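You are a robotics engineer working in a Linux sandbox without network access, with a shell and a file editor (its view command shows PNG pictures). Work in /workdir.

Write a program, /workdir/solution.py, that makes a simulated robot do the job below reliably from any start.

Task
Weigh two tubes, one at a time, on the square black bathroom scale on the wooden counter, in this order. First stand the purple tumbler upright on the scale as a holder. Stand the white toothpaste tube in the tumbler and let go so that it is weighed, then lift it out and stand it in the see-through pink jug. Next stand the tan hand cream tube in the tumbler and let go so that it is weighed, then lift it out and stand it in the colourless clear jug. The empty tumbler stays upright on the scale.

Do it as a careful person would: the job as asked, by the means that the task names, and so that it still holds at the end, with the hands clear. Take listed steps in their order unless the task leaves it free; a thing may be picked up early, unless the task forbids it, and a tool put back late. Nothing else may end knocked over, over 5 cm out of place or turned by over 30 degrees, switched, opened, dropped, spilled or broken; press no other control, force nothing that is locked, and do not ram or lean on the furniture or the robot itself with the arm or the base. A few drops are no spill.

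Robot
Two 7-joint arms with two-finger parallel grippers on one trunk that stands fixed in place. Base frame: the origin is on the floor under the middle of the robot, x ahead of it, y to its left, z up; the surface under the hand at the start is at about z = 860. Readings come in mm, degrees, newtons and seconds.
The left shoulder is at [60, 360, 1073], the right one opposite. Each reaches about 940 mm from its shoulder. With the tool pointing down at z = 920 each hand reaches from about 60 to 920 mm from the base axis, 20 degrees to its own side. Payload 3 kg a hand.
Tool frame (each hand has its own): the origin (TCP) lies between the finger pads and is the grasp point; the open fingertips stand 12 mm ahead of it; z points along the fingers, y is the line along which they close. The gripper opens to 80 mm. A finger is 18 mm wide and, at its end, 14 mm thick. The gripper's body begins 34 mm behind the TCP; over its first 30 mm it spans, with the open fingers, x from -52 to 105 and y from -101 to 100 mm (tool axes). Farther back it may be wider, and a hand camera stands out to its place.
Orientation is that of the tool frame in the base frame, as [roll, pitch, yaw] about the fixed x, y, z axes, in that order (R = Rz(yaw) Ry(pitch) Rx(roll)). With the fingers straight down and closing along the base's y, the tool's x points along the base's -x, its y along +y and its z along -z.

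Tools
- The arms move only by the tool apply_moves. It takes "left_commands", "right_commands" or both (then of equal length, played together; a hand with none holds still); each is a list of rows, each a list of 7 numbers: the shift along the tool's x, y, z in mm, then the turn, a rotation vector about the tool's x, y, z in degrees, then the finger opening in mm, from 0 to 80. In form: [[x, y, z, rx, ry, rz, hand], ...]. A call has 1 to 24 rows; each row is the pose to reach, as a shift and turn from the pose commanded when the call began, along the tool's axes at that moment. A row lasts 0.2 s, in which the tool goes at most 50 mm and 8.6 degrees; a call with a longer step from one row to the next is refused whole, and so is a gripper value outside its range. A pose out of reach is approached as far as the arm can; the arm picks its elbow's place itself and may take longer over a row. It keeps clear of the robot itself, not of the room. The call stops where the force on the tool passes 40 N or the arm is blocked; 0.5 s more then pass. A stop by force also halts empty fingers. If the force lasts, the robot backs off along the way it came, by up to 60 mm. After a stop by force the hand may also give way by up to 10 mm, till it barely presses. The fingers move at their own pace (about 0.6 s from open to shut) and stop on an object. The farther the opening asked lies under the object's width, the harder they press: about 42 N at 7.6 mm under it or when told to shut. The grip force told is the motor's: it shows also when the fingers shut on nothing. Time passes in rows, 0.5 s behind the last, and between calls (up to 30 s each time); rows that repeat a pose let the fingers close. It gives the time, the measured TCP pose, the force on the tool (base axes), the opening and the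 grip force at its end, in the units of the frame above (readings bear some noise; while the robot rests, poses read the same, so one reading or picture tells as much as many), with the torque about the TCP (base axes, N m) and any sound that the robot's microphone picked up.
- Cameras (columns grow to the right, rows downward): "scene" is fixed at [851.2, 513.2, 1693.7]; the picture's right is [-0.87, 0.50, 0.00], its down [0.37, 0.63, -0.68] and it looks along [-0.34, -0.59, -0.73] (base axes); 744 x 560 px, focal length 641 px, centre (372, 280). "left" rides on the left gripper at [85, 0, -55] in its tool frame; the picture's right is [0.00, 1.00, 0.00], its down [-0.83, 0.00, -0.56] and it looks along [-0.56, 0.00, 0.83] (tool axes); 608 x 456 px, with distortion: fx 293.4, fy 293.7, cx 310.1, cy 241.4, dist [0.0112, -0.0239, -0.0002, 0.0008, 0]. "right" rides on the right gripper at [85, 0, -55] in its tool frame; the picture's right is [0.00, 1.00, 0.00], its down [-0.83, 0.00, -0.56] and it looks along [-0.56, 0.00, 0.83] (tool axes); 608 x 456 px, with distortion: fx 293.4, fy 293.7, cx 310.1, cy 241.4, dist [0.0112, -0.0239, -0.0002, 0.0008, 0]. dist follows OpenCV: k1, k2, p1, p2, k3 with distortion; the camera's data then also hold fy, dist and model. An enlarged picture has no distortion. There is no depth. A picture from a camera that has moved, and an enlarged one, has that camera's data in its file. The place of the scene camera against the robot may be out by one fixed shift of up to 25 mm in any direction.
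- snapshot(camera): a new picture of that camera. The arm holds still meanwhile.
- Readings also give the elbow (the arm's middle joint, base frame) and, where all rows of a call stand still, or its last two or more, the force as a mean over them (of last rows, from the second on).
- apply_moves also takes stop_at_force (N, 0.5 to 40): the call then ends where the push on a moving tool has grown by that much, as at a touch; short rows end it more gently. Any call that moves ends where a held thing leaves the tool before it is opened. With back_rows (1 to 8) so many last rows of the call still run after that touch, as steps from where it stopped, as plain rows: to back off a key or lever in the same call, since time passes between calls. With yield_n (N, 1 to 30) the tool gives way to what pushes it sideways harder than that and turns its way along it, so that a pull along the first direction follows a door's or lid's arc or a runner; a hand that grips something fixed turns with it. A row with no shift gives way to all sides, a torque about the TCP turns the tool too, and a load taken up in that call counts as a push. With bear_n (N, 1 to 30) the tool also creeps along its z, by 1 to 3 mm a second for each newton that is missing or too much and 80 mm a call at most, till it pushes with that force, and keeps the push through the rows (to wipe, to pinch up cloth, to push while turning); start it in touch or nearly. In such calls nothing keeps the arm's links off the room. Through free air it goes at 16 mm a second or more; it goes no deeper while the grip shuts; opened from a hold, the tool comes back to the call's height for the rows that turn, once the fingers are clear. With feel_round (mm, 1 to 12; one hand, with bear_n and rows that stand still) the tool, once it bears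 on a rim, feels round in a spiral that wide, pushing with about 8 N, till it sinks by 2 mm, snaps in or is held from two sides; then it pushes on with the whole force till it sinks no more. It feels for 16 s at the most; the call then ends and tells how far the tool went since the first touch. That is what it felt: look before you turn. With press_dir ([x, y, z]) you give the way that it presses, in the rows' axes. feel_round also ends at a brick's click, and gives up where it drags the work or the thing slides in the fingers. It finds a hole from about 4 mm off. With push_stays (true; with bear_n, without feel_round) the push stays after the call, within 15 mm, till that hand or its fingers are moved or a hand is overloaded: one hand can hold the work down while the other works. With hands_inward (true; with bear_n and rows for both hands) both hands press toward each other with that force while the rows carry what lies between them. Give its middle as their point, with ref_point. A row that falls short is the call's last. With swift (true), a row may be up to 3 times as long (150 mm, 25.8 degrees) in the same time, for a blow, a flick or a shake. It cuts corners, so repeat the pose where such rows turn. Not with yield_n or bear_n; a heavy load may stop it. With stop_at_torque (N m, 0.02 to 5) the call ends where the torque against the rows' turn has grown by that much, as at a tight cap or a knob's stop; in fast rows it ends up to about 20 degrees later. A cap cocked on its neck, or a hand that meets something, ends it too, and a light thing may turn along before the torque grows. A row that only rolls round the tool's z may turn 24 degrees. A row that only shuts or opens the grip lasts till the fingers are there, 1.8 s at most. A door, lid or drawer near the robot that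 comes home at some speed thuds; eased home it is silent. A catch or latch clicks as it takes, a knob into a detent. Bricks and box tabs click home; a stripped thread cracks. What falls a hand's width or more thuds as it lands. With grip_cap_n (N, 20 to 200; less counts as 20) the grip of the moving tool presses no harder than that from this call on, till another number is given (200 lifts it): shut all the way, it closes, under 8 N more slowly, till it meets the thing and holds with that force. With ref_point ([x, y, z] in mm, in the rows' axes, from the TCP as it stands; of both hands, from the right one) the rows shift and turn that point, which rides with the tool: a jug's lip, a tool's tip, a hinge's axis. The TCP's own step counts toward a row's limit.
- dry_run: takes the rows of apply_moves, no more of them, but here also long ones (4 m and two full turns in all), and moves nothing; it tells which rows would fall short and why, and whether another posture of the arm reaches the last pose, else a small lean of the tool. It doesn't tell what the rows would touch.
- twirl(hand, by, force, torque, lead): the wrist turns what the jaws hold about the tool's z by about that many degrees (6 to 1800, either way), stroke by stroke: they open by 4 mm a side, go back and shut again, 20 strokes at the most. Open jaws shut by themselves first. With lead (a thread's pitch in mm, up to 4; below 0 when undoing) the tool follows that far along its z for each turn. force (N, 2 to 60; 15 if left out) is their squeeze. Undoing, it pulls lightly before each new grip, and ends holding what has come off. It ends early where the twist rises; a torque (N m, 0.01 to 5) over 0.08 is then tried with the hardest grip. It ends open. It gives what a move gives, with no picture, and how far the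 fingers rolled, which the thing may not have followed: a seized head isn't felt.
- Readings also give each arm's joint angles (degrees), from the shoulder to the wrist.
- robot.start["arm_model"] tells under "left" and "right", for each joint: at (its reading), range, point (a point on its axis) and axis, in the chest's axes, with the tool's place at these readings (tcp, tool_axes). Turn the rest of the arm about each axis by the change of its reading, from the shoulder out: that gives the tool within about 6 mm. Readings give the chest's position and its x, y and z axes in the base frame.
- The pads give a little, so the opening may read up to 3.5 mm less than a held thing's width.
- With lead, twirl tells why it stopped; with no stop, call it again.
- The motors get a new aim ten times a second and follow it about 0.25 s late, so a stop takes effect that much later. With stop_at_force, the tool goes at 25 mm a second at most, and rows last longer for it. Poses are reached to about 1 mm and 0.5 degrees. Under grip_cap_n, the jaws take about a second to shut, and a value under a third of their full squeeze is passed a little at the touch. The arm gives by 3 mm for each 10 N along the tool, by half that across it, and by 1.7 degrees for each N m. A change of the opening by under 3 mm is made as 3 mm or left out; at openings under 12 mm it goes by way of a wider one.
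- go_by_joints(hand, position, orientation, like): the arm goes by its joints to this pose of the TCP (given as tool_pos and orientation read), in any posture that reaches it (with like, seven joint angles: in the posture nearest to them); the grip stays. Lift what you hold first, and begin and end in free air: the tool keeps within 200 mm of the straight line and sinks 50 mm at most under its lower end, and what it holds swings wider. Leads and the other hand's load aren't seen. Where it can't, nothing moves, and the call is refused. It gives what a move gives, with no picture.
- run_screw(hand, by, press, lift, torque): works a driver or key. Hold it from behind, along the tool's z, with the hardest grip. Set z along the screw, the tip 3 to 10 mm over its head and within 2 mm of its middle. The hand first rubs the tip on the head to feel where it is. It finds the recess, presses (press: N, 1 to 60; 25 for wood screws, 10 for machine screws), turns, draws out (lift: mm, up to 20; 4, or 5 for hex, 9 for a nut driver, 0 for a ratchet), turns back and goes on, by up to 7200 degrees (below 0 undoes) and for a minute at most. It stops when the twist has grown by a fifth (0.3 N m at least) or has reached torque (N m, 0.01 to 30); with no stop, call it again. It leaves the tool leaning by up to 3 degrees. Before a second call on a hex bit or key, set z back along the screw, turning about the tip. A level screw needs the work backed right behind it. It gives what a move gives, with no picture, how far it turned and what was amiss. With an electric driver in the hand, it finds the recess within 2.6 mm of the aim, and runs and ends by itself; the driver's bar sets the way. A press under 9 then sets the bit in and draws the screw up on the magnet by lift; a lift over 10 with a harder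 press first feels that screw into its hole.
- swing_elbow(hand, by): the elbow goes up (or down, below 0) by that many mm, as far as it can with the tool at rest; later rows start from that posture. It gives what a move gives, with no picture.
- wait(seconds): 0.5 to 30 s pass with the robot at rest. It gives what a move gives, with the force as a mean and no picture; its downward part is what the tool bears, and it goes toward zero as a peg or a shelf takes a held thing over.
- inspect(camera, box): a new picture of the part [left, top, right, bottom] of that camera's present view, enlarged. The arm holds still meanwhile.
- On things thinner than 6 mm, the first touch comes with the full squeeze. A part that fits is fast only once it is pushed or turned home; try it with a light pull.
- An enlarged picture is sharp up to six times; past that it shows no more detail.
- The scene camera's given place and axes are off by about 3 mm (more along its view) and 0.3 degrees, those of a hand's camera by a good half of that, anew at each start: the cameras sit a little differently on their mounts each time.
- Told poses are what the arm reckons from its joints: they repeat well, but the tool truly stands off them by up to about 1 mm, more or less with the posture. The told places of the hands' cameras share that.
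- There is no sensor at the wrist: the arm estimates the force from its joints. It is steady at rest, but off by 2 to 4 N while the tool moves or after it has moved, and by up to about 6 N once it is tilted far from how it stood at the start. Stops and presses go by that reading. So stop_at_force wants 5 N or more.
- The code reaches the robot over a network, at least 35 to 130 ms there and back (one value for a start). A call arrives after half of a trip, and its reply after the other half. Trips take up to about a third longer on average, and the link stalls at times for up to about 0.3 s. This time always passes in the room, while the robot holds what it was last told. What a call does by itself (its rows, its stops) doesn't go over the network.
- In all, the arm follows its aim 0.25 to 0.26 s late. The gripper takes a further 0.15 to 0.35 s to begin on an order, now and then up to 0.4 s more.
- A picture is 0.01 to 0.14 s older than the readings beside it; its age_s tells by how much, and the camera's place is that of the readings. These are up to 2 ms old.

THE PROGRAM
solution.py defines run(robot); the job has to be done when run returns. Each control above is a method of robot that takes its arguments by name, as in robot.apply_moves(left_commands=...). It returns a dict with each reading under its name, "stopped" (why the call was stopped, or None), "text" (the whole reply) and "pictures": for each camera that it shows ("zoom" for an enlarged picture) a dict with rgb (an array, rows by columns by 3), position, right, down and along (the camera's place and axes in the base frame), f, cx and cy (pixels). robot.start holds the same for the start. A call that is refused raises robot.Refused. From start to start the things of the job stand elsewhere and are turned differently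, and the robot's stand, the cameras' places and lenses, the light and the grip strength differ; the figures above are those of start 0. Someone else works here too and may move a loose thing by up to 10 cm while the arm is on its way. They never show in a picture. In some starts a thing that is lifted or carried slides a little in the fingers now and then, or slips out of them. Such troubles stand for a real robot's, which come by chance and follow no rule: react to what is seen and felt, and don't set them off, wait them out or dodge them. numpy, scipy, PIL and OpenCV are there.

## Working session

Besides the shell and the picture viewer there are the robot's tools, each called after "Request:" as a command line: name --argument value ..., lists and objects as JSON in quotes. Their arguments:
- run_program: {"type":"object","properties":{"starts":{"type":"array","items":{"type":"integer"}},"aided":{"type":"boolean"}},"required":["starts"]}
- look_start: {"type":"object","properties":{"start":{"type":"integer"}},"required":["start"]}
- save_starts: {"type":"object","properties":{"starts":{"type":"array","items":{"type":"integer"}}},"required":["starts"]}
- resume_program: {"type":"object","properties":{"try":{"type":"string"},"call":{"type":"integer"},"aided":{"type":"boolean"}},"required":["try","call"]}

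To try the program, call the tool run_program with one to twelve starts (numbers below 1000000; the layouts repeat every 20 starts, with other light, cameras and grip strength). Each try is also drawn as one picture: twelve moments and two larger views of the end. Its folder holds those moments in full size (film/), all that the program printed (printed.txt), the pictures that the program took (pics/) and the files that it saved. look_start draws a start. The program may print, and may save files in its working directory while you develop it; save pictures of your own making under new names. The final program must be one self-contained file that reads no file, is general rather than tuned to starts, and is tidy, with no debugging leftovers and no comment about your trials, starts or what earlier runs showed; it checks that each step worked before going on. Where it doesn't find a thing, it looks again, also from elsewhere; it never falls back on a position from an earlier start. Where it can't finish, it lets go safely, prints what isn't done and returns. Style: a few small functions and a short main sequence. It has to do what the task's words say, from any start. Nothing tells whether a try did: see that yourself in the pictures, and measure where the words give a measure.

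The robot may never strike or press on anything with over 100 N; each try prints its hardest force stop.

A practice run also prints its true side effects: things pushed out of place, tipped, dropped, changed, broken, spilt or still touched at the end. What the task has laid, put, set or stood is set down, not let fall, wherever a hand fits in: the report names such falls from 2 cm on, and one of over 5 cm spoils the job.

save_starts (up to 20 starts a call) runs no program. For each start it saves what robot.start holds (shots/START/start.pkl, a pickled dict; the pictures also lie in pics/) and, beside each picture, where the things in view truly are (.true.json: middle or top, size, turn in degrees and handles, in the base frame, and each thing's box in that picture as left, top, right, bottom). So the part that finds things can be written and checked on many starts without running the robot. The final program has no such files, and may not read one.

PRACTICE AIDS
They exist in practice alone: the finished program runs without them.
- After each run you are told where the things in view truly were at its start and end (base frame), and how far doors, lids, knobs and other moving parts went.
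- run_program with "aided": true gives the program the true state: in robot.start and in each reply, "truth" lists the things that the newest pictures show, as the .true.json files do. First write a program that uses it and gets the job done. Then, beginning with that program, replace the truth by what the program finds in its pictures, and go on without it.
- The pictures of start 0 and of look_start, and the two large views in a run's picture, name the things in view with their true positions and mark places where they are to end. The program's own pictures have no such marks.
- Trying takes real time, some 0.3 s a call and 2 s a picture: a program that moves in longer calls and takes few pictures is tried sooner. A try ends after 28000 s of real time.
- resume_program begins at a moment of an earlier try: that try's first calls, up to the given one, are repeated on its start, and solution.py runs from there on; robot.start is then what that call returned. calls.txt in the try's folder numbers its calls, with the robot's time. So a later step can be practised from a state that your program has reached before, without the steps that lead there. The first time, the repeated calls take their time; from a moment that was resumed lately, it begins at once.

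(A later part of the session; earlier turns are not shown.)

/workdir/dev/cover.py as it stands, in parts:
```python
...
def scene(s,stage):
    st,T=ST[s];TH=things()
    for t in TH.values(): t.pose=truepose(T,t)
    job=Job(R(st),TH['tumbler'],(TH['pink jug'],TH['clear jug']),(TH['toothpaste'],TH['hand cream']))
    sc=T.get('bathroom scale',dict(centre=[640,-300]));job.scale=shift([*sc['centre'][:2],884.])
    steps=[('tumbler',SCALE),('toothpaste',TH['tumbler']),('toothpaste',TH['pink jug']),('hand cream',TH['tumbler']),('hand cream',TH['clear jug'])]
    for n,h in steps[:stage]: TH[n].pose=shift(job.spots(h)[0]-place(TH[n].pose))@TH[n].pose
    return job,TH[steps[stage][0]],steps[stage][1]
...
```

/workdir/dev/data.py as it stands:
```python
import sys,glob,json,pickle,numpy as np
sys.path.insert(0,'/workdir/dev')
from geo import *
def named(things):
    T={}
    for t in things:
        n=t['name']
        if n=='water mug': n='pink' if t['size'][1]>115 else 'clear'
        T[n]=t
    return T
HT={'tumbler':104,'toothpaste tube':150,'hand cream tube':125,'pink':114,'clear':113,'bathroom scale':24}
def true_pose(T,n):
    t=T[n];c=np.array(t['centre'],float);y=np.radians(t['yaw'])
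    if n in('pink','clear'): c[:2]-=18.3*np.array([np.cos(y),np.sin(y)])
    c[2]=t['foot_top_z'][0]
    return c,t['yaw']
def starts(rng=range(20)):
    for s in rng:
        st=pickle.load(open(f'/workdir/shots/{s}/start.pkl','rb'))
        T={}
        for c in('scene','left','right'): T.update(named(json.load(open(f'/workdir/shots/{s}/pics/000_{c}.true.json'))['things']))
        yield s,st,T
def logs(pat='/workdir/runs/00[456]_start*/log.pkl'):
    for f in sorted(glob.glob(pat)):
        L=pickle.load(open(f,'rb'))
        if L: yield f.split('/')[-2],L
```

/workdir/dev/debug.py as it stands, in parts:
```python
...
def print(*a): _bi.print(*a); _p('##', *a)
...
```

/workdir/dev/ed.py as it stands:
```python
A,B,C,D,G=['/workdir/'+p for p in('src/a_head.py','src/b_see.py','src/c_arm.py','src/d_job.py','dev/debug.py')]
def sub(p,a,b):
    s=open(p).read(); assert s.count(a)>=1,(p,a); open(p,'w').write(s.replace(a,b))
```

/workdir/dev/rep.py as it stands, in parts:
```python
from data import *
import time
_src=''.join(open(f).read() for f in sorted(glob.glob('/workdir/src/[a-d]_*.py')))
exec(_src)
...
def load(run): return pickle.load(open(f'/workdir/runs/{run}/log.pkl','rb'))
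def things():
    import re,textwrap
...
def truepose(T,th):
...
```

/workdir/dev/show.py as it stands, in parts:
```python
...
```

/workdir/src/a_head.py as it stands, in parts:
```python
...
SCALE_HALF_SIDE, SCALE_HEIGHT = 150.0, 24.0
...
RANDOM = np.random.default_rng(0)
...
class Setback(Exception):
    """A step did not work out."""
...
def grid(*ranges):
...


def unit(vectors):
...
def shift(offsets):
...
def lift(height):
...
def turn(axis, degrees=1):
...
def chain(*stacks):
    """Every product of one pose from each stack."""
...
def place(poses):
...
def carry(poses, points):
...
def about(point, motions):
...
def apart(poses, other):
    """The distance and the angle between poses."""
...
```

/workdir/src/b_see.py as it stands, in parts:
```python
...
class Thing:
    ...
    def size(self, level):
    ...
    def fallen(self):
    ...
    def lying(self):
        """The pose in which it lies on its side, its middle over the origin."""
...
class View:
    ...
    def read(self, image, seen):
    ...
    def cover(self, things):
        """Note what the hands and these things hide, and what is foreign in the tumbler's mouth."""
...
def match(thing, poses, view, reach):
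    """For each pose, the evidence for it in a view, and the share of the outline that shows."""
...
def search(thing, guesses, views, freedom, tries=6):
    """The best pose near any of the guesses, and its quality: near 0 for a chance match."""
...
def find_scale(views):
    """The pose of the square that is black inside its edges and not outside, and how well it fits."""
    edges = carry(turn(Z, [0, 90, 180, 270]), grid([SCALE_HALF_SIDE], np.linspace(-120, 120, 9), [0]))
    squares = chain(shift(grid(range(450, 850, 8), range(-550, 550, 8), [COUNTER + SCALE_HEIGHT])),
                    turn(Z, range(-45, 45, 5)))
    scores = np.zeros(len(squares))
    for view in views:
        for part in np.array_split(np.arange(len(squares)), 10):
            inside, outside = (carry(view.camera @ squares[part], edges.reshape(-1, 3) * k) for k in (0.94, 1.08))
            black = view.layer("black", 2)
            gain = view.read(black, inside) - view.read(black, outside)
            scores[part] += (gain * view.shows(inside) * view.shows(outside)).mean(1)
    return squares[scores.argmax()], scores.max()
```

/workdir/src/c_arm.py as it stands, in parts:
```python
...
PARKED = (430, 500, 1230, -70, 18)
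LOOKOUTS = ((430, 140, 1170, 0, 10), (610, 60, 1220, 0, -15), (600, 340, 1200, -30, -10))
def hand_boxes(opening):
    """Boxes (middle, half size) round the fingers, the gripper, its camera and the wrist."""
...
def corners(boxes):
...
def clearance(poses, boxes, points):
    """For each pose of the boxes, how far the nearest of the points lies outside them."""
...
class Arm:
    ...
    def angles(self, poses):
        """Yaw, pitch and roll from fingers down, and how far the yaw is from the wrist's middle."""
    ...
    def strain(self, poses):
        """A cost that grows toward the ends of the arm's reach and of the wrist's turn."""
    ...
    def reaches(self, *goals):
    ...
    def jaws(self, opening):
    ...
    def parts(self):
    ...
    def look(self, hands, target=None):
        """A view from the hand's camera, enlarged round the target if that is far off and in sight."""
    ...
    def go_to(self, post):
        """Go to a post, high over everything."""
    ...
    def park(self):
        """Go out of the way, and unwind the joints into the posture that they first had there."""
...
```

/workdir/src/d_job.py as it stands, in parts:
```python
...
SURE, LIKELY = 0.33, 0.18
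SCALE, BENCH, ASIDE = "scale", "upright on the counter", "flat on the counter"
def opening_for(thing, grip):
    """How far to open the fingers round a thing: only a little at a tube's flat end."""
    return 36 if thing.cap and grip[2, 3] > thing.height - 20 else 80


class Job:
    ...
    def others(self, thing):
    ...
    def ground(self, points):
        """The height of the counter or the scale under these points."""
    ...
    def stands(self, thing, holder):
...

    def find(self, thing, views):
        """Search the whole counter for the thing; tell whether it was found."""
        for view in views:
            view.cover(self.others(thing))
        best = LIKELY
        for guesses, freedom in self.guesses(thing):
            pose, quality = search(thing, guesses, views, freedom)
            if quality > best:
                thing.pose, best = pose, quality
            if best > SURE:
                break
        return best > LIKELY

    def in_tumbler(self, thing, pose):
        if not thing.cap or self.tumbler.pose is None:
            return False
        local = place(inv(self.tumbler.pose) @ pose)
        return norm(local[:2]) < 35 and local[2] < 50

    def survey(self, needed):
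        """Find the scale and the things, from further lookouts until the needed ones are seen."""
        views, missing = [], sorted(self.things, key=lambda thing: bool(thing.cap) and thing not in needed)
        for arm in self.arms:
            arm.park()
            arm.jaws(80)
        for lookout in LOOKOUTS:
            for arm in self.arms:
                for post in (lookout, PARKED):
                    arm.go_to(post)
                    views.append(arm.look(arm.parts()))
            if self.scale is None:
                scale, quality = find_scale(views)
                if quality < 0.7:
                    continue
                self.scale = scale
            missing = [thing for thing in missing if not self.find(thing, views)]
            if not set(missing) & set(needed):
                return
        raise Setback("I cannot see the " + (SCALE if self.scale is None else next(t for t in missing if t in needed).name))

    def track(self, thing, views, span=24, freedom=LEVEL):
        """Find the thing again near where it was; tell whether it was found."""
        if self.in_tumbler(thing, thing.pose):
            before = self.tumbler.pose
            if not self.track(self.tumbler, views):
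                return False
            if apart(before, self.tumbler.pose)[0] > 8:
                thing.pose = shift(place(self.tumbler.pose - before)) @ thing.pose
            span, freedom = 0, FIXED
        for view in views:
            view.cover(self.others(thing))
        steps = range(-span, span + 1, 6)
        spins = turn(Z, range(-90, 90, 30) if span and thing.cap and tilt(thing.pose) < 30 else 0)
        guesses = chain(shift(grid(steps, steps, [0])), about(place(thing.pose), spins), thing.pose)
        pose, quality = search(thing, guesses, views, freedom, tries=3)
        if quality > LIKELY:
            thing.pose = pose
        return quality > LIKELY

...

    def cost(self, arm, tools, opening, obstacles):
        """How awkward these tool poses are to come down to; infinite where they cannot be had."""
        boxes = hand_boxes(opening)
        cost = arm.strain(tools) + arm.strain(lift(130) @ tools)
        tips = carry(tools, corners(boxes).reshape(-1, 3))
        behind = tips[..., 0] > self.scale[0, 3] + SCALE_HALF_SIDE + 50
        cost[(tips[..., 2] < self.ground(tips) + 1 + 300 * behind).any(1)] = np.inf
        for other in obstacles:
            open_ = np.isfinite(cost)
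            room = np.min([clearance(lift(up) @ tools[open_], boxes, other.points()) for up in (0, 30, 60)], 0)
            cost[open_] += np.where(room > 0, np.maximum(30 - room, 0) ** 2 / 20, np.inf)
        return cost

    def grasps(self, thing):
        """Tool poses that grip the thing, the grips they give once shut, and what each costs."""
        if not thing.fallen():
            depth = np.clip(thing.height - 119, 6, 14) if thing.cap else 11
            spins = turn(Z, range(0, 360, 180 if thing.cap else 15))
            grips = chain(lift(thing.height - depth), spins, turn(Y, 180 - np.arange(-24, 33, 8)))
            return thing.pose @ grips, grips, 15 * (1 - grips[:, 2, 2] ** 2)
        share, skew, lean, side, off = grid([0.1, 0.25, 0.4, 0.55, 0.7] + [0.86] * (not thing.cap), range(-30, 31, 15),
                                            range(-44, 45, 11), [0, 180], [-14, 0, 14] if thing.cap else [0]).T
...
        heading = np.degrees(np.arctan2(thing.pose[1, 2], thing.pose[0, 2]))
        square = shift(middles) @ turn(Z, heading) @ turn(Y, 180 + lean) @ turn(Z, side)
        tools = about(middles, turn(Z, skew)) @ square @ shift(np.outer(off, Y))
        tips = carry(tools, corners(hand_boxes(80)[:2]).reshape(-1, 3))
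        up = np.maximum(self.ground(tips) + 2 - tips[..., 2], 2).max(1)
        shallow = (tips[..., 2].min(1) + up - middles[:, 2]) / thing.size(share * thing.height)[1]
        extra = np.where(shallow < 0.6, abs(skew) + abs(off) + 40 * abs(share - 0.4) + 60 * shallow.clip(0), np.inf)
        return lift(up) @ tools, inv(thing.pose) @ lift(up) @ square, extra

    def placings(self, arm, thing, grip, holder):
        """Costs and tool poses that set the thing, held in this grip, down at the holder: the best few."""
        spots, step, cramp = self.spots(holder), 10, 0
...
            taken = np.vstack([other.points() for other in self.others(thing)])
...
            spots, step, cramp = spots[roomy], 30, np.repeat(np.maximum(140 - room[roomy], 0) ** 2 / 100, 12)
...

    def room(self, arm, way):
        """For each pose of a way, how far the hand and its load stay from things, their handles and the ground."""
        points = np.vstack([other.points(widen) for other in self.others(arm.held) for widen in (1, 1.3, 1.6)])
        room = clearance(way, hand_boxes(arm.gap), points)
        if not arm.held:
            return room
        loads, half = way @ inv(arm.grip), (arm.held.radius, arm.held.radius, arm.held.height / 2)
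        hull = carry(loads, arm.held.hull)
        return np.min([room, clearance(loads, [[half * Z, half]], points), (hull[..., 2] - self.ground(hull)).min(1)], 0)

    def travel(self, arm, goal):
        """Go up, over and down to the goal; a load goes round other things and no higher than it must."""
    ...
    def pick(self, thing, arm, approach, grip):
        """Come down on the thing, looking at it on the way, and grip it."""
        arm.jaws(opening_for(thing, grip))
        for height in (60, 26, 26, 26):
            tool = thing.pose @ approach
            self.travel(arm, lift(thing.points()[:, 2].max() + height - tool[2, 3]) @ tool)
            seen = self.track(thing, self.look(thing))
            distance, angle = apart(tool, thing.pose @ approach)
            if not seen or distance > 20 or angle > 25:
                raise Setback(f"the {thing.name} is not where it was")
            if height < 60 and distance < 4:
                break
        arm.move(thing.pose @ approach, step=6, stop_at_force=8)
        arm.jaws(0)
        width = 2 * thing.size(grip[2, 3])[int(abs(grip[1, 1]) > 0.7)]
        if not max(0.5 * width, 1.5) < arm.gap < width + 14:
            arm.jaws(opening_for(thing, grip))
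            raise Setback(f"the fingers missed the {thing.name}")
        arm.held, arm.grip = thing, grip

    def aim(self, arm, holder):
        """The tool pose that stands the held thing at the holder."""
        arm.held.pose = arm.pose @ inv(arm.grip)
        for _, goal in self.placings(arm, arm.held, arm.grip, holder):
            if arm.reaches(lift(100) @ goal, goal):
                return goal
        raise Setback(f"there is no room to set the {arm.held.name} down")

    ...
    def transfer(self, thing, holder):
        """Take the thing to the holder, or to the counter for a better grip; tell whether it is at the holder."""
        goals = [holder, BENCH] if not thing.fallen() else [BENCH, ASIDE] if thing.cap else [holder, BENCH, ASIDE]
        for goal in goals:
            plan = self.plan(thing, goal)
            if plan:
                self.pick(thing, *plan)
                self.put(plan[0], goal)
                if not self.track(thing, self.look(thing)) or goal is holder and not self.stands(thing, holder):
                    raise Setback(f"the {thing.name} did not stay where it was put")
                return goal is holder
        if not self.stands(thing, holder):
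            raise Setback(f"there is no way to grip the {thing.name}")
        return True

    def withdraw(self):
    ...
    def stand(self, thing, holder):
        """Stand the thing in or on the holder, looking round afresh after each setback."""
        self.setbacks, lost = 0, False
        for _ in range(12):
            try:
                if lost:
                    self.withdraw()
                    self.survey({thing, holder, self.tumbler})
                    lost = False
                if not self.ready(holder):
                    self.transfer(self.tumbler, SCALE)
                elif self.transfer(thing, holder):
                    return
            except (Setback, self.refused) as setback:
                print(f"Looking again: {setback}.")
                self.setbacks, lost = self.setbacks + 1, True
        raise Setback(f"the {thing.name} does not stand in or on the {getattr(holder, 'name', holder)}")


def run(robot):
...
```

View /workdir/runs/014_start46/film.png

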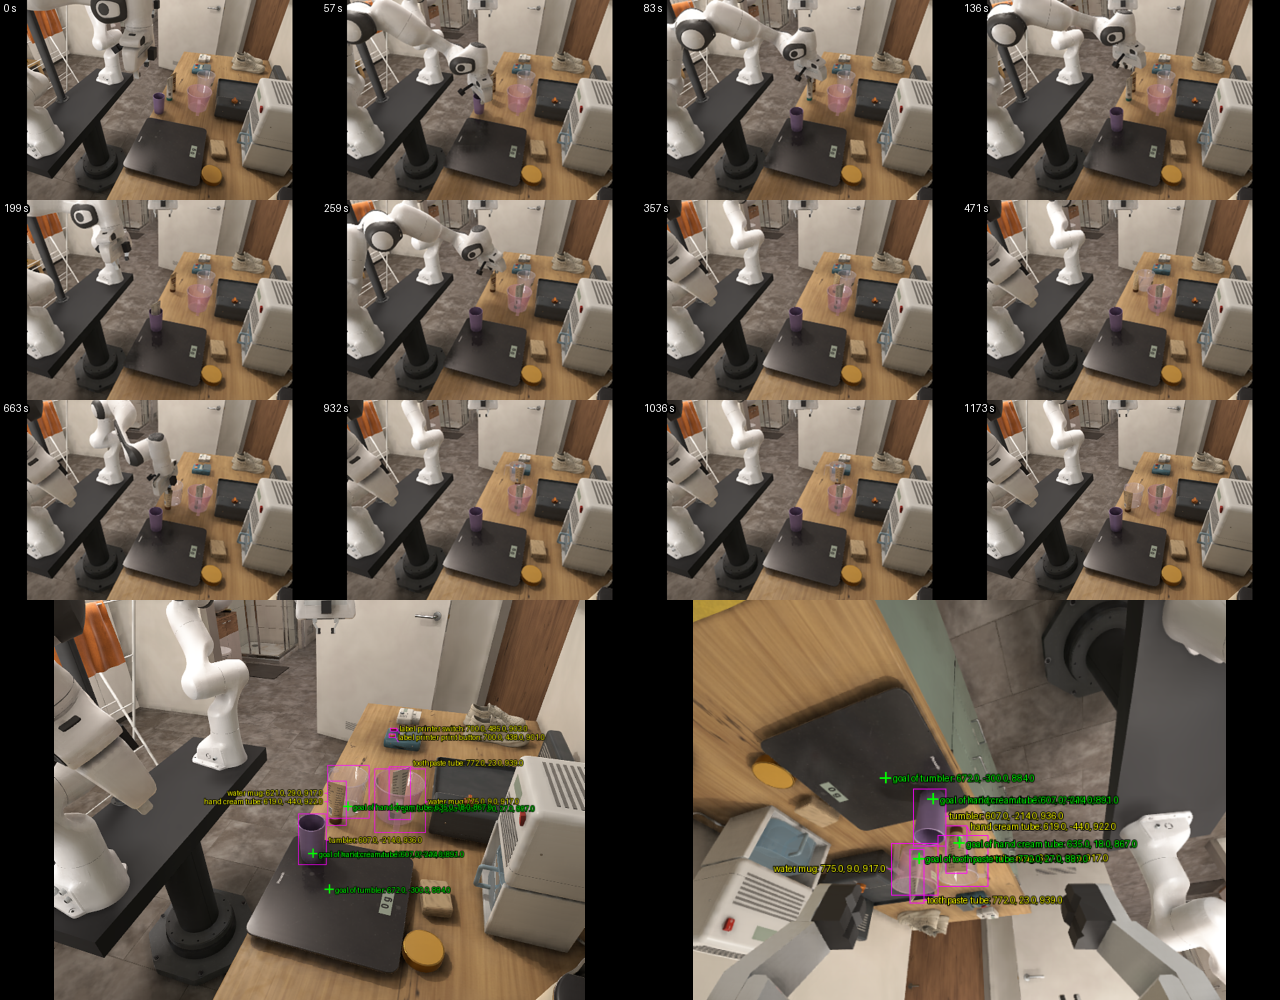

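```bash
cd /workdir && awk '$1>225 && $1<480' runs/014_start55/out.txt | grep -v "see [tcp][uli]" | cut -c1-175 | sed 's/stopped in row//; s/the force on the tool changed by as mu/force/' | head -48; echo; awk '$1>60 && $1<200' runs/014_start58/out.txt | cut -c1-150 | grep -v "see [tcph][ulia]" | head -24
```

```text
 230.6    see toothpaste n486 v34+2  q0.61 err 1.0 2.3 0.0 yaw -9 tilt 0.0/0 true [ 544 -198  959] 0s
 232.2    see toothpaste n486 v36+2  q0.61 err 1.1 3.4 0.0 yaw -14 tilt 0.0/0 true [ 544 -198  959] 0s
 236.8 picked toothpaste gap 8.1 err 3.6 0.7 0.4 yaw 2 tilt 0.5/1 true [ 542 -196  959]
 236.8 aim toothpaste -> tumbler [ 556. -256. 1024.] [18. -0.  0.] gap 8.1 [9.2, -2.8, 9.6, 129.8, 0.1, 52.7, 1.0]
 240.5    see toothpaste n1 v38+2 free q0.91 err 2.8 0.1 -0.7 yaw 3 tilt 1.4/1 true [ 553 -256 1087] 0s
 240.5 aim toothpaste -> tumbler [ 554. -251. 1024.] [17. -0. -1.] gap 8.1 [6.2, -9.5, 5.3, 118.0, 0.9, 71.5, -6.1]
 250.1    stop  13 (right hand): force [553.9, -250.2, 1024.3]
 250.1 lower True -0.1 gap 8.1 [888.0, 1039.0]
 253.4    see toothpaste n1 v40+2 fix q0.76 err 2.9 -0.5 0.0 yaw 3 tilt 0.0/1 true [ 551 -252  963] 0s
 257.4 plan toothpaste -> pink jug ('right', array([ 554., -253., 1024.]), array([19., -8.,  0.]))
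 259.8    see toothpaste n1 v42+2 fix q0.81 err 2.9 -0.5 0.0 yaw 3 tilt 0.0/1 true [ 551 -252  963] 0s
 261.4    see toothpaste n1 v44+2 fix q0.99 err 2.9 -0.5 0.0 yaw 3 tilt 0.0/1 true [ 551 -252  963] 0s
 266.3 picked toothpaste gap 8.7 err 3.5 1.1 -0.3 yaw 3 tilt 0.3/1 true [ 551 -253  963]
 266.3 aim toothpaste -> pink jug [ 665.  -40. 1000.] [19. -8.  0.] gap 8.7 [6.8, -7.4, 5.3, 137.0, 2.2, 42.3, -8.6]
 266.3 DROP 16 20
 275.6 ## Looking again: the toothpaste slipped from the fingers.
 298.3    see toothpaste n36888 v46+4  q0.22 err -22.0 221.9 2.0 yaw -78 tilt 0.0/31 true [673 -23 937] 6s
 298.3    see toothpaste n36 v46+4 fix q-0.31 err -117.4 -227.8 26.0 yaw 27 tilt 0.0/31 true [673 -23 937] 0s
 298.3    see toothpaste n1728 v46+4 free q0.39 err -3.7 -8.6 -2.7 yaw -3 tilt 34.8/31 true [673 -23 937] 2s
 298.3    see hand cream n37164 v46+4  q0.39 err 0.5 1.3 0.5 yaw 1 tilt 0.0/0 true [527 142 922] 6s
 298.3 plan toothpaste -> pink jug ('left', array([668.,   3., 984.]), array([ 10., -24., -38.]))
 325.5    see toothpaste n81 v50+2  q0.21 err 3.0 4.8 -2.7 yaw -2 tilt 34.8/31 true [673 -23 937] 0s
 327.1    see toothpaste n81 v52+2  q0.31 err -3.3 -9.0 -2.7 yaw -2 tilt 34.8/31 true [673 -23 937] 0s
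 328.6    see toothpaste n81 v54+2  q0.33 err -2.0 -9.8 -3.7 yaw -1 tilt 34.8/30 true [671 -25 938] 0s
 331.1    stop  7 (left hand): forcech [668.5, 2.1, 998.2]
 331.1 ## Looking again: the left hand met something.
 355.3    see toothpaste n36888 v56+4  q0.20 err -14.6 221.1 2.0 yaw 88 tilt 0.0/31 true [670 -25 937] 6s
 355.3    see toothpaste n36 v56+4 fix q-0.28 err -115.0 -226.1 26.0 yaw -4 tilt 0.0/31 true [670 -25 937] 0s
 355.3    see toothpaste n1728 v56+4 free q0.40 err -5.2 -6.5 1.4 yaw -8 tilt 35.2/31 true [670 -25 937] 2s
 355.3    see hand cream n37170 v56+4  q0.39 err 0.8 2.4 0.5 yaw 7 tilt 0.0/0 true [527 142 922] 11s
 355.3 plan toothpaste -> pink jug ('left', array([664.,   4., 988.]), array([ 11., -23., -38.]))
 382.4    see toothpaste n81 v60+2  q0.23 err 3.9 6.7 1.4 yaw -1 tilt 35.2/31 true [670 -25 937] 1s
 384.8    see toothpaste n81 v62+2  q0.29 err -1.1 -5.8 1.4 yaw -2 tilt 35.2/31 true [670 -25 937] 0s
 386.0    see toothpaste n81 v64+2  q0.30 err 0.4 -4.5 1.4 yaw -0 tilt 35.2/31 true [670 -25 937] 0s
 388.1    stop  5 (left hand): forcech [664.2, 4.7, 1013.8]
 388.1 ## Looking again: the left hand met something.
 414.4    see toothpaste n36894 v66+4  q0.21 err -18.8 233.9 6.0 yaw 84 tilt 0.0/40 true [669 -37 933] 6s
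 414.4    see toothpaste n36 v66+4 fix q-0.35 err -114.0 -214.8 30.0 yaw 12 tilt 0.0/40 true [669 -37 933] 0s
 414.4    see toothpaste n1728 v66+4 free q0.40 err -2.7 -1.5 1.9 yaw -5 tilt 40.0/40 true [669 -37 933] 2s
 414.4    see hand cream n37176 v66+4  q0.40 err 0.7 0.4 0.5 yaw -2 tilt 0.0/0 true [527 142 922] 6s
 414.4 plan toothpaste -> pink jug ('left', array([664.,   1., 982.]), array([-167.,   13.,   41.]))
 444.1    see toothpaste n81 v70+2  q0.41 err 3.1 -1.5 1.9 yaw 4 tilt 40.0/40 true [669 -37 933] 0s
 445.7    see toothpaste n81 v72+2  q0.43 err 2.5 -2.2 1.9 yaw 4 tilt 40.0/40 true [669 -37 933] 0s
 447.3    stop  3 (left hand): forcech [663.9, -0.2, 1018.2]
 447.3 ## Looking again: the left hand met something.
 473.4    see toothpaste n36900 v74+4  q0.21 err -11.6 234.5 6.0 yaw 84 tilt 0.0/40 true [668 -38 933] 18s
 473.4    see toothpaste n36 v74+4 fix q-0.28 err -112.6 -214.0 30.0 yaw -3 tilt 0.0/40 true [668 -38 933] 0s
 473.4    see toothpaste n1728 v74+4 free q0.45 err 3.3 0.5 3.3 yaw -1 tilt 41.9/40 true [668 -38 933] 4s

  61.0 aim tumbler -> scale [ 609. -262.  975.] [135.   0.  -0.] gap 60.0 [31.2, 7.1, -21.5, 121.0, 3.4, 52.6, -127.3]
  65.9    stop stopped in row 11 (right hand): the force on the tool changed by as mu [609.0, -261.6, 977.0]
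  65.9 lower True 2.3 gap 60.0 [884.0, 988.0]
  68.8 plan toothpaste -> tumbler ('right', array([600.,  14., 996.]), array([41., -0.,  0.]))
  78.1    see toothpaste n486 v14+2  q0.52 err -0.3 -0.5 0.0 yaw -9 tilt 0.0/0 true [600  14 935] 1s
  79.8    see toothpaste n486 v16+2  q0.54 err 0.5 -2.5 0.0 yaw 1 tilt 0.0/0 true [600  14 935] 0s
  84.3 picked toothpaste gap 8.6 err -0.3 -0.8 -0.6 yaw 1 tilt 0.4/1 true [601  13 935]
  84.3 aim toothpaste -> tumbler [ 611. -263. 1024.] [41. -0.  0.] gap 8.6 [51.1, 23.5, -18.9, 99.1, 8.8, 58.4, -12.2]
  84.3 DROP 14 18
  93.0 ## Looking again: the toothpaste slipped from the fingers.
 114.6    see toothpaste n36882 v18+4  q0.19 err 361.5 33.7 926.0 yaw -10 tilt 0.0/96 true [389  79  13] 6s
 114.6    see toothpaste n36 v18+4 fix q-0.27 err 223.9 -344.7 950.0 yaw 21 tilt 0.0/96 true [389  79  13] 0s
 114.6    see toothpaste n1728 v18+4 free q0.24 err 357.2 60.6 928.1 yaw -12 tilt 28.1/96 true [389  79  13] 2s
 114.6    see toothpaste n145176 v18+4 free q0.08 err 421.3 340.9 869.8 yaw -8 tilt 103.9/96 true [389  79  13] 22s
 114.6 plan toothpaste -> tumbler ('right', array([717., 139., 995.]), array([138.,  47., -20.]))
 155.8    see toothpaste n486 v22+2  q0.02 err 370.3 39.0 928.1 yaw -12 tilt 28.1/96 true [389  79  13] 1s
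 155.8 ## Looking again: the toothpaste is not where it was.
 182.0    see toothpaste n36864 v24+4  q0.21 err 361.1 35.0 926.0 yaw -13 tilt 0.0/96 true [389  79  13] 10s
 182.0    see toothpaste n36 v24+4 fix q-0.29 err 223.1 -346.1 950.0 yaw 16 tilt 0.0/96 true [389  79  13] 0s
 182.0    see toothpaste n1728 v24+4 free q0.25 err 360.4 62.2 926.7 yaw -15 tilt 28.0/96 true [389  79  13] 3s
 182.0    see toothpaste n145104 v24+4 free q0.06 err 428.9 347.7 864.7 yaw -8 tilt 103.3/96 true [389  79  13] 23s
 182.0 plan toothpaste -> tumbler ('right', array([721., 141., 994.]), array([135.,  46., -21.]))
```

```bash
cd /workdir && python - <<'EOF'
from PIL import Image
a=Image.open('runs/014_start55/film.png');b=Image.open('runs/014_start58/film.png')
im=Image.new('RGB',(1280,800));im.paste(a.crop((0,600,1280,1000)),(0,0));im.paste(b.crop((0,0,1280,400)),(0,400));im.save('view/a.png')
EOF
```

```text
(no output)
```

View /workdir/view/a.png

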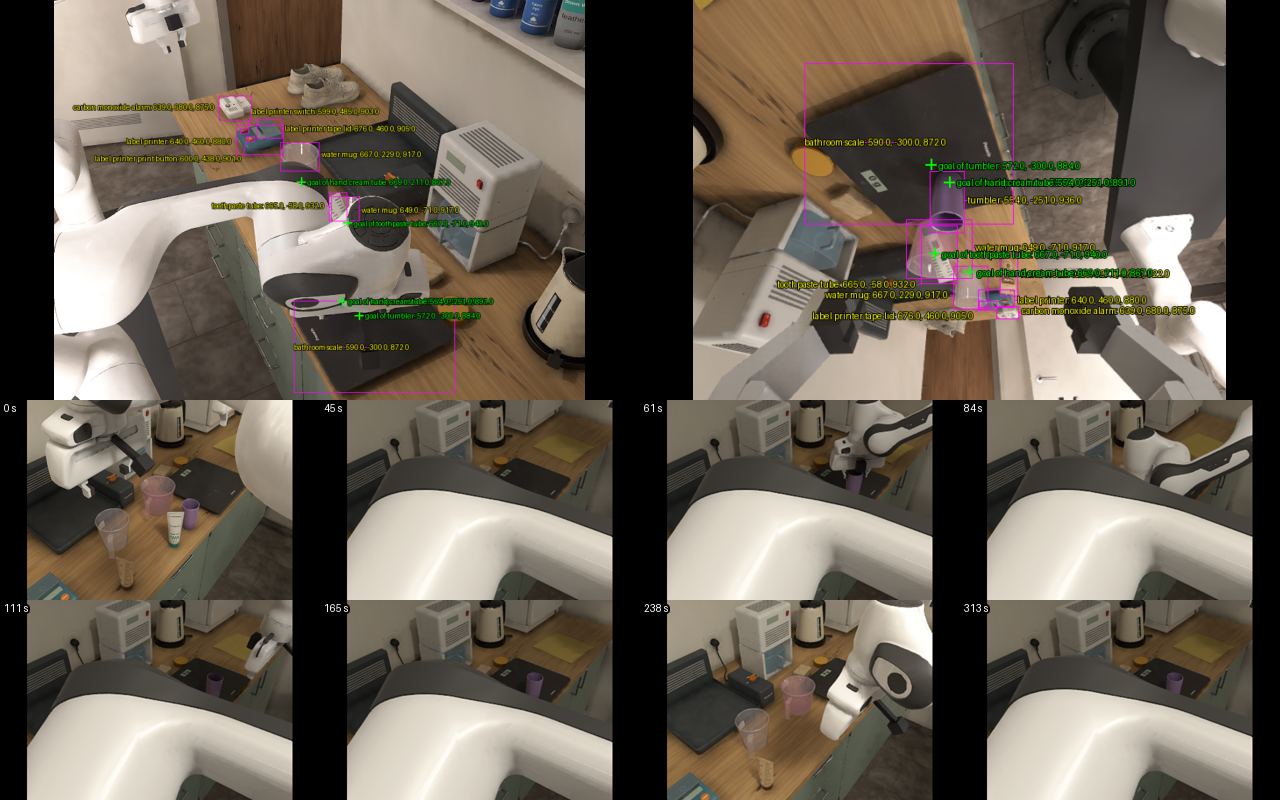

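```bash
cd /workdir && awk '$1>190 && $1<470' runs/014_start41/out.txt | grep -v "see " | cut -c1-200 | sed 's/stopped in row//; s/the force on the tool changed by as mu/force/; s/hand would fall short//' | head -36; echo; grep -B7 -A3 "not where" runs/014_start44/out.txt | cut -c1-150;  grep -h "plan.*\(counter\|None\)" runs/014_start4[34]/out.txt runs/014_start55/out.txt| cut -c1-150 | head -20
```

```text
 220.4 picked toothpaste gap 30.8 err 0.6 -4.3 0.2 yaw -1 tilt 95.4/95 true [653 171 873]
 220.4 aim toothpaste -> flat on the counter [678.  24. 881.] [-15.  -2.  -8.] gap 30.8 [24.1, 32.3, -1.9, 101.8, 1.1, 46.1, -52.8]
 227.3 ## Looking again: there is no room to set the toothpaste down.
 230.2    stop  9 (left hand): forcech [678.2, 23.4, 886.9]
 259.9 plan toothpaste -> upright on the counter ('left', array([632.,  39., 877.]), array([-191.,   44.,    0.]))
 308.9 picked toothpaste gap 37.6 err -2.9 -0.3 -0.0 yaw 1 tilt 95.4/96 true [618  41 873]
 308.9    dry left : row 5, 6, 7 (row 5: joint 7 at its end (1 is at the shoulder); short by 5.0 mm and 60.0 degrees; another posture of the ar
 308.9    dry left : row 5, 6 (row 5: joint 7 at its end (1 is at the shoulder); short by 4.0 mm and 47.0 degrees; another posture of the arm r
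 308.9    dry left : row 5, 6 (row 5: joint 7 at its end (1 is at the shoulder); short by 4.0 mm and 47.0 degrees; another posture of the arm r
 308.9 ## Looking again: there is no room to set the toothpaste down.
 308.9    dry left : row 5, 6, 7 (row 5: joint 7 at its end (1 is at the shoulder); short by 5.0 mm and 60.0 degrees; another posture of the ar
 308.9    dry left : row 5, 6 (row 5: joint 7 at its end (1 is at the shoulder); short by 4.0 mm and 47.0 degrees; another posture of the arm r
 308.9    dry left : row 5, 6 (row 5: joint 7 at its end (1 is at the shoulder); short by 4.0 mm and 47.0 degrees; another posture of the arm r
 310.9    stop  3 (left hand): forcech [629.7, 37.8, 876.6]
 341.4 plan toothpaste -> upright on the counter ('left', array([633.,  39., 877.]), array([-191.,   44.,    0.]))
 390.2 picked toothpaste gap 37.6 err -3.6 -0.1 0.4 yaw 1 tilt 95.0/96 true [618  42 873]
 390.2    dry left : row 5, 6, 7 (row 5: joint 7 at its end (1 is at the shoulder); short by 4.0 mm and 60.0 degrees; another posture of the ar
 390.2    dry left : row 5, 6 (row 5: joint 7 at its end (1 is at the shoulder); short by 4.0 mm and 46.0 degrees; another posture of the arm r
 390.2    dry left : row 5, 6 (row 5: joint 7 at its end (1 is at the shoulder); short by 4.0 mm and 46.0 degrees; another posture of the arm r
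 390.2 ## Looking again: there is no room to set the toothpaste down.
 390.2    dry left : row 5, 6, 7 (row 5: joint 7 at its end (1 is at the shoulder); short by 4.0 mm and 60.0 degrees; another posture of the ar
 390.2    dry left : row 5, 6 (row 5: joint 7 at its end (1 is at the shoulder); short by 4.0 mm and 46.0 degrees; another posture of the arm r
 390.2    dry left : row 5, 6 (row 5: joint 7 at its end (1 is at the shoulder); short by 4.0 mm and 46.0 degrees; another posture of the arm r
 392.6    stop  3 (left hand): forcech [628.8, 39.4, 876.9]
 423.3 plan toothpaste -> upright on the counter ('left', array([632.,  39., 877.]), array([-10., -33.,  -0.]))
 469.3 picked toothpaste gap 36.1 err -0.6 0.5 0.2 yaw -0 tilt 94.9/96 true [619  39 873]
 469.3 aim toothpaste -> upright on the counter [618.  36. 920.] [-138.   62.    0.] gap 36.1 [36.3, 29.2, -12.1, 117.7, -56.8, 3.6, 72.8]

 316.9 aim toothpaste -> upright on the counter [613.  -3. 963.] [200.  58.   4.] gap 42.3 [64.7, 20.0, -34.7, 114.2, -140.2, 11.5, -22.3]
 322.0    stop stopped in row 9 (right hand): the force on the tool changed by as muc [613.2, -2.0, 967.9]
 322.0 lower True 5.0 gap 42.3 [860.0, 1010.0]
 325.6    see toothpaste n486 v52+2  q0.40 err -1.1 -1.8 0.0 yaw 0 tilt 0.0/0 true [620   1 935] 0s
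 325.6 plan toothpaste -> pink jug ('right', array([619.,  -1., 996.]), array([118., -32.,  -0.]))
 337.7    see toothpaste n486 v54+2  q0.41 err -6.3 7.8 0.0 yaw -3 tilt 0.0/0 true [620   1 935] 0s
 339.4    see toothpaste n486 v56+2  q0.41 err 4.6 -15.4 0.0 yaw 2 tilt 0.0/0 true [620   1 935] 0s
 339.4 ## Looking again: the toothpaste is not where it was.
 364.6    see tumbler n6496 v58+4  q0.53 err -1.0 -0.3 0.0 tilt 0.0/0 true [ 570 -204  936] 3s
 364.6    see pink jug n6496 v58+4  q0.45 err 3.4 0.9 0.0 tilt 0.0/0 true [800 -40 917] 3s
 364.6    see clear jug n6496 v58+4  q0.41 err 1.8 0.6 -0.5 tilt 0.0/0 true [743 170 917] 3s
 367.3 plan hand cream -> upright on the counter ('right', array([ 563., -229.,  901.]), array([ 39., -44.,  -0.]))
 437.3 plan hand cream -> upright on the counter ('right', array([ 556., -235.,  901.]), array([ 45., -33.,  -0.]))
 264.8 plan toothpaste -> upright on the counter ('right', array([ 666., -208.,  901.]), array([120., -33.,  -0.]))
 531.6 plan hand cream -> clear jug None
 531.6 plan hand cream -> upright on the counter ('right', array([ 611., -218., 1007.]), array([26., -0.,  0.]))
```

```bash
cd /workdir/dev && python - <<'EOF'
from rep import *
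L=load('014_start44')
print([(i,e['views']) for i,e in enumerate(L['events']) if e['name']=='toothpaste' and e['views'][0] in (52,54,56)])
EOF
python - <<'EOF'
import subprocess,re
from rep import *
L=load('014_start44')
ev=[i for i,e in enumerate(L['events']) if e['name']=='toothpaste' and e['views'][0] in (54,56)]
print(subprocess.run(['python','show.py','4']+[f'014_start44:{i}' for i in ev],capture_output=True,text=True).stdout)
EOF
```

```text
[(41, [52, 53]), (42, [54, 55]), (43, [56, 57])]
014_start44:42 toothpaste [0.42] [-6.5  8.4  0. ] [[[0.27, 0.52], [0.26, 0.48]], [[0.13, 0.64], [0.26, 0.76]]]
014_start44:43 toothpaste [0.4] [-1.2 -0.2  0. ] [[[0.27, 0.52], [0.26, 0.52]], [[0.16, 0.69], [0.24, 0.71]]]
```

View /workdir/view/a.png

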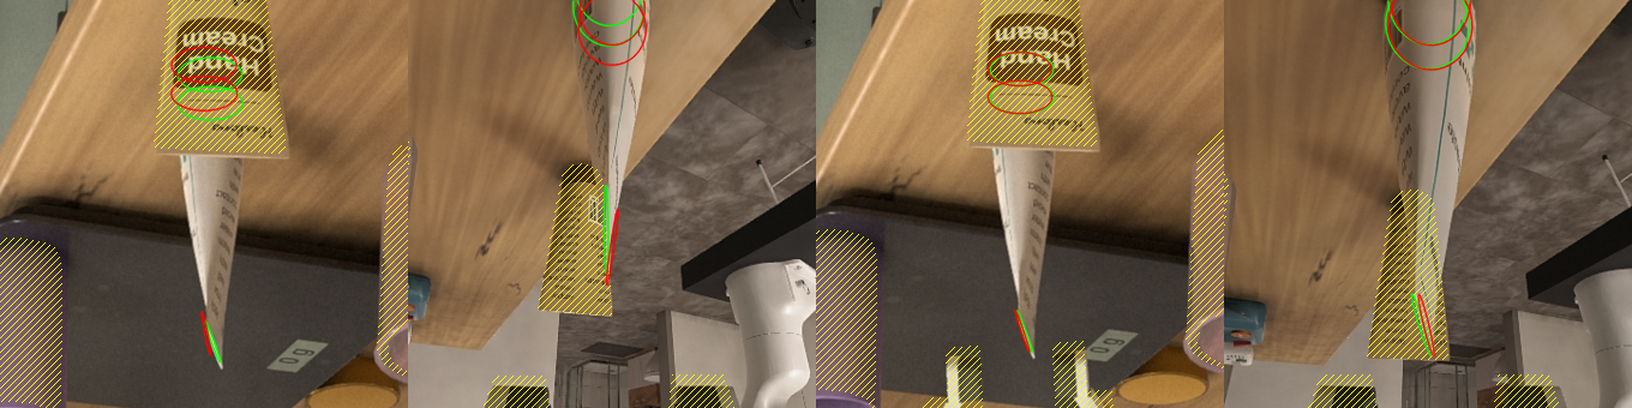

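```bash
cd /workdir/dev && python - <<'EOF'
from ed import *
s=open(D).read()
a=s.index('    def cost(');b=s.index('    def room(')
s=s[:a]+'''    def cost(self, arm, tools, opening, obstacles):
        """How awkward these tool poses are to come down to; infinite where they cannot be had."""
        boxes = np.vstack([hand_boxes(opening), [[(0, 0, 0), (9, opening / 2, 12)]]])
        cost = arm.strain(tools) + arm.strain(lift(130) @ tools)
        points = carry(tools, corners(boxes[2:-1]).reshape(-1, 3))
        behind = points[..., 0] > self.scale[0, 3] + SCALE_HALF_SIDE + 50
        cost[(points[..., 2] < self.ground(points) + 4 + 300 * behind).any(1)] = np.inf
        for other in obstacles:
            left = np.isfinite(cost)
            room = np.min([clearance(lift(up) @ tools[left], boxes, other.points()) for up in (0, 30, 60)], 0)
            cost[left] += np.where(room > 0, np.maximum(30 - room, 0) ** 2 / 20, np.inf)
        return cost

    def top_grasps(self, thing, depths, spins):
        """Tool poses that grip a standing thing by its top, the grips they give, and what each costs."""
        grips = chain(lift(thing.height - np.array(depths)), turn(Z, spins), turn(Y, 180 - np.arange(-24, 33, 8)))
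        return thing.pose @ grips, grips, 15 * (1 - grips[:, 2, 2] ** 2)

    def side_grasps(self, thing):
        """The same for a fallen thing, which the fingers square and centre as they shut."""
        share, skew, lean, side, off = grid([0.1, 0.25, 0.4, 0.55, 0.7] + [0.86] * (not thing.cap), range(-30, 31, 15),
                                            range(-44, 45, 11), [0, 180], [-14, 0, 14] if thing.cap else [0]).T
        middles = place(thing.pose @ lift(share * thing.height))
        heading = np.degrees(np.arctan2(thing.pose[1, 2], thing.pose[0, 2]))
        square = shift(middles) @ turn(Z, heading) @ turn(Y, 180 + lean) @ turn(Z, side)
        tools = about(middles, turn(Z, skew)) @ square @ shift(np.outer(off, Y))
        tips = carry(tools, corners(hand_boxes(80)[:2]).reshape(-1, 3))
        up = np.maximum(self.ground(tips) + 2 - tips[..., 2], 2).max(1)
        shallow = (tips[..., 2].min(1) + up - middles[:, 2]) / thing.size(share * thing.height)[1]
        extra = np.where(shallow < 0.6, abs(skew) + abs(off) + 40 * abs(share - 0.4) + 60 * shallow.clip(0), np.inf)
        return lift(up) @ tools, inv(thing.pose) @ lift(up) @ square, extra

    def grasps(self, thing, holder):
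        """The sets of grasps that suit the thing and the holder."""
        if thing.fallen():
            tools, grips, extra = self.side_grasps(thing)
            upright = np.where(grips[:, 2, 2] < -0.25, 15 * grips[:, 2, 2], np.inf)
            yield tools, grips, extra if holder is ASIDE else extra + upright
        elif thing.cap:
            yield self.top_grasps(thing, [np.clip(thing.height - 119, 6, 14)], [0, 180])
            if holder is BENCH:
                tools, grips, extra = self.top_grasps(thing, [-3, 6, 14], [90, 270])
                yield tools, grips, extra + 30
        else:
            yield self.top_grasps(thing, [11], range(0, 360, 15))

    def placings(self, arm, thing, grip, holder):
        """Costs and tool poses that set the thing, held in this grip, down at the holder: the best first."""
        spots, step, costs = self.spots(holder), 10, 0
        if holder in (BENCH, ASIDE):
            taken = np.vstack([other.points() for other in self.others(thing)])
            room = np.minimum(norm(spots[:, None, :2] - taken[:, :2], axis=-1).min(1),
                              spots[:, 1] - self.scale[1, 3] - SCALE_HALF_SIDE)
            roomy = np.argsort(-room)[:15]
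            spots, step, costs = spots[roomy], 30, np.repeat(np.maximum(140 - room[roomy], 0) ** 2 / 100, 12)
        spins = turn(Z, np.degrees(np.arctan2(thing.pose[1, 0], thing.pose[0, 0])) + np.arange(0, 360, step))
        poses = chain(shift(spots), spins, thing.lying() if holder is ASIDE else np.eye(4))
        distance, angle = apart(poses, thing.pose)
        obstacles = [other for other in self.others(thing) if other is not holder]
        costs += self.cost(arm, poses @ grip, opening_for(thing, grip), obstacles) + distance / 50 + angle / 15
        # For the next grip, a lying thing's top should face the robot, and a weighed tube's edge the far arm.
        costs += 40 * poses[:, 0, 2]
        if holder is self.tumbler:
            costs += 60 * (poses[:, :3, 1] @ unit(spots[0] - self.arms[0].shoulder)) ** 2
        return [(costs[i], poses[i] @ grip) for i in costs.argsort() if np.isfinite(costs[i])]

    def plan(self, thing, holder):
        """The arm, its pose on the thing and its grip by which to take the thing to the holder, or None."""
        options = []
        for tools, grips, extra in self.grasps(thing, holder):
            opening = opening_for(thing, grips[0])
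            extra[clearance(tools, hand_boxes(opening), thing.points()) < 0] = np.inf
            extra += RANDOM.uniform(0, 8 * self.setbacks, len(extra))
            for arm in self.arms:
                costs = self.cost(arm, tools, opening, self.others(thing)) + extra
                options += [(costs[i] + cost, arm, tools[i], grips[i], goal)
                            for i in costs.argsort()[:16] if np.isfinite(costs[i])
                            for cost, goal in self.placings(arm, thing, grips[i], holder)[:3]]
        for _, arm, tool, grip, goal in sorted(options, key=lambda option: option[0])[:40]:
            self.arms[arm is self.arms[0]].park()
            if arm.reaches(lift(100) @ tool, tool, lift(100) @ goal, goal):
                return arm, inv(thing.pose) @ tool, grip
        return None

'''+s[b:]
open(D,'w').write(s)
sub(D,'''    return 36 if thing.cap and grip[2, 3] > thing.height - 20 else 80''','''    return 36 if thing.cap and abs(grip[1, 1]) > 0.7 else 80''')
sub(D,"only a little at a tube's flat end","only a little for the faces of a tube's flat end")
sub(D,'''            tool = thing.pose @ approach
            self.travel(arm, lift(thing.points()[:, 2].max() + height - tool[2, 3]) @ tool)
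''','''            tool, up = thing.pose @ approach, Z if thing.fallen() else thing.pose[:3, 2]
            self.travel(arm, shift(up * (((thing.points() - place(tool)) @ up).max() + height)) @ tool)
''')
sub(D,'for _, goal in self.placings(arm, arm.held, arm.grip, holder):','for _, goal in self.placings(arm, arm.held, arm.grip, holder)[:40]:')
sub(D,'''        if not self.stands(thing, holder):
            raise Setback(f"there is no way to grip the {thing.name}")
        return True
''','''        raise Setback(f"there is no way to grip the {thing.name}")
''')
sub(D,'''                elif self.transfer(thing, holder):''','''                elif self.setbacks > 3 and self.stands(thing, holder) or self.transfer(thing, holder):''')
s=open(D).read()
a=s.index('    def find(');b=s.index('    def in_tumbler(')
s=s[:a]+'''    def find(self, thing, views):
        """Search the whole counter for the thing; tell the quality of the best match."""
        for view in views:
            view.cover(self.others(thing))
        best = 0
        for guesses, freedom in self.guesses(thing):
            pose, quality = search(thing, guesses, views, freedom)
            if quality > max(best, LIKELY):
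                thing.pose, best = pose, quality
            if best > SURE:
                break
        return best

'''+s[b:]
a=s.index('    def survey(');b=s.index('    def track(')
s=s[:a]+'''    def survey(self, needed):
        """Find the scale and the things, from further lookouts while any is in doubt."""
        views, found = [], dict.fromkeys(sorted(self.things, key=lambda t: bool(t.cap) and t not in needed), 0)
        for arm in self.arms:
            arm.park()
            arm.jaws(80)
        for lookout in LOOKOUTS:
            for arm in self.arms:
                for post in (lookout, PARKED):
                    arm.go_to(post)
                    views.append(arm.look(arm.parts()))
            if self.scale is None:
                self.scale = find_scale(views)
            if self.scale is not None:
                found = {thing: best if best > SURE else self.find(thing, views) for thing, best in found.items()}
            if min(found.values()) > SURE:
                break
        unseen = [SCALE] if self.scale is None else [t.name for t in found if t in needed and not found[t]]
        if unseen:
            raise Setback("I cannot see the " + " or the ".join(unseen))

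'''+s[b:]
open(D,'w').write(s)
sub(B,'''outside, and how well it fits."""''','''outside, or None."""''')
sub(B,'return squares[scores.argmax()], scores.max()','return squares[scores.argmax()] if scores.max() > 0.7 else None')
EOF
cat > flow.py <<'EOF'
"""offline: the normal flow on all layouts"""
from cover import *
def one(s):
    job,_,_=scene(s,0);T={t.name:t for t in job.things};out=[]
    for n,h in [('tumbler',SCALE),('toothpaste',T['tumbler']),('toothpaste',T['pink jug']),('hand cream',T['tumbler']),('hand cream',T['clear jug'])]:
        th=T[n];p=job.plan(th,h)
        if not p: out.append('NONE');th.pose=shift(job.spots(h)[0]);continue
        arm,ap,grip=p;tool=th.pose@ap;c,goal=job.placings(arm,th,grip,h)[0];a,b=arm.angles(tool)[0],arm.angles(goal)[0]
        out.append(f"{arm.side[0]} {a[0]:4.0f}>{b[0]:4.0f} l{a[1]:3.0f} s{arm.strain(np.array([tool,goal,lift(130)@goal,lift(130)@tool])).max():3.0f}");th.pose=goal@inv(grip)
    return s,out
if __name__=='__main__':
    for s,o in mp.Pool(2).map(one,range(20),1): print(f'{s:2d}',' | '.join(o))
EOF
OMP_NUM_THREADS=1 timeout 570 python flow.py
```

```text
 0 r   12>  12 l -0 s  0 | r  109> 129 l -8 s  0 | r  -51> -21 l -8 s  2 | r  -17> -47 l-24 s  1 | l  -47> -47 l-32 s  1
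 1 r   10>  10 l -0 s  0 | r   79> 129 l-32 s  2 | r  -51>  19 l-32 s  4 | l  -47> -47 l-32 s  1 | l  -47> -47 l-32 s  1
 2 r   42>  42 l -0 s  0 | r   57> 127 l -0 s  0 | r  127> 187 l 24 s  1 | r   64> 134 l-32 s  0 | l  -46> -46 l-32 s  1
 3 r   86>  86 l -0 s  0 | r   88> 128 l -8 s  0 | l  -52> -52 l-32 s  2 | l    6> -44 l-32 s  1 | l  -44> -44 l-32 s  1
 4 r   18>  18 l -0 s  0 | r   44> -46 l -8 s  0 | r  -46>  14 l-32 s  4 | r  195> 135 l 16 s  0 | l  -45> -45 l-32 s  1
 5 r  -25> -25 l -0 s  0 | r  165> 135 l 24 s  3 | r  -45>   5 l-32 s  1 | r   27> -43 l-32 s  1 | l  -43> -43 l-32 s 14
 6 r   90>  90 l -0 s  0 | r   65> 135 l -8 s  0 | l  -45> -45 l-32 s  3 | r   63> 133 l-24 s  0 | l  -47> -47 l-32 s  1
 7 r   57>  57 l -0 s  0 | r    4> -46 l -0 s  0 | r  134> 164 l 24 s  0 | r   46> 126 l -0 s  0 | l  -54> -54 l-32 s  2
 8 r   12>  12 l -8 s  0 | r  126> 126 l -0 s  0 | r  126> 186 l 24 s  1 | r    4> -46 l-16 s  0 | l  -46> -46 l-32 s  1
 9 r   69>  69 l -0 s  0 | r   79> 129 l -0 s  0 | r  129> 189 l 24 s  1 | l   14> -46 l-32 s  1 | l  -46> -46 l-32 s  1
10 r   52>  52 l -0 s  0 | r  -11> -51 l -0 s  0 | r  129> 189 l 24 s  1 | l  -61> -51 l-32 s  1 | l  -51> -51 l-32 s  1
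11 r   46>  46 l-24 s  0 | r  163> 133 l  8 s  0 | r  133> 183 l 16 s  1 | l   -2> -52 l-32 s  1 | l  -52> -52 l-32 s  1
12 r   20>  20 l -0 s  0 | r   85> 125 l -8 s  0 | r  125> 165 l 16 s  0 | l  -80> -50 l-32 s  1 | l  -50> -50 l-32 s  1
13 r  127> 127 l -0 s  0 | r    5> -45 l-16 s  0 | l  -45> -25 l-32 s  7 | l  -45> -45 l-32 s  1 | l  -45> -45 l-32 s  1
14 r   77>  77 l-16 s  0 | r  134> 134 l -0 s  0 | l  -46> -46 l-32 s  2 | r   52> 132 l-16 s  0 | l  -48> -48 l-32 s  1
15 r   78>  78 l -8 s  0 | r   35> -45 l  0 s  0 | r  135> 135 l -0 s  4 | r  143> 133 l  8 s  2 | l  -47> -47 l-32 s  1
16 r  -34> -34 l 24 s  2 | r   38> -42 l -8 s  0 | l  -42> -42 l-32 s  3 | l   -1> -41 l-32 s  2 | l  -41> -41 l-32 s  2
17 r   89>  89 l-24 s  0 | r   57> 127 l -0 s  0 | r  127> 177 l 24 s  0 | l   -8> -48 l-32 s  1 | l  -48> -48 l-32 s  1
18 r  148> 148 l -0 s  0 | r   40> 130 l -0 s  0 | r  130> 170 l 24 s  1 | r   16> -44 l-32 s  9 | l  -44> -44 l-32 s 14
19 r   98>  98 l-32 s  0 | r   74> 134 l -0 s  0 | r  134> 174 l 24 s  0 | r   59> 129 l-16 s  0 | l  -51> -51 l-32 s  1
```

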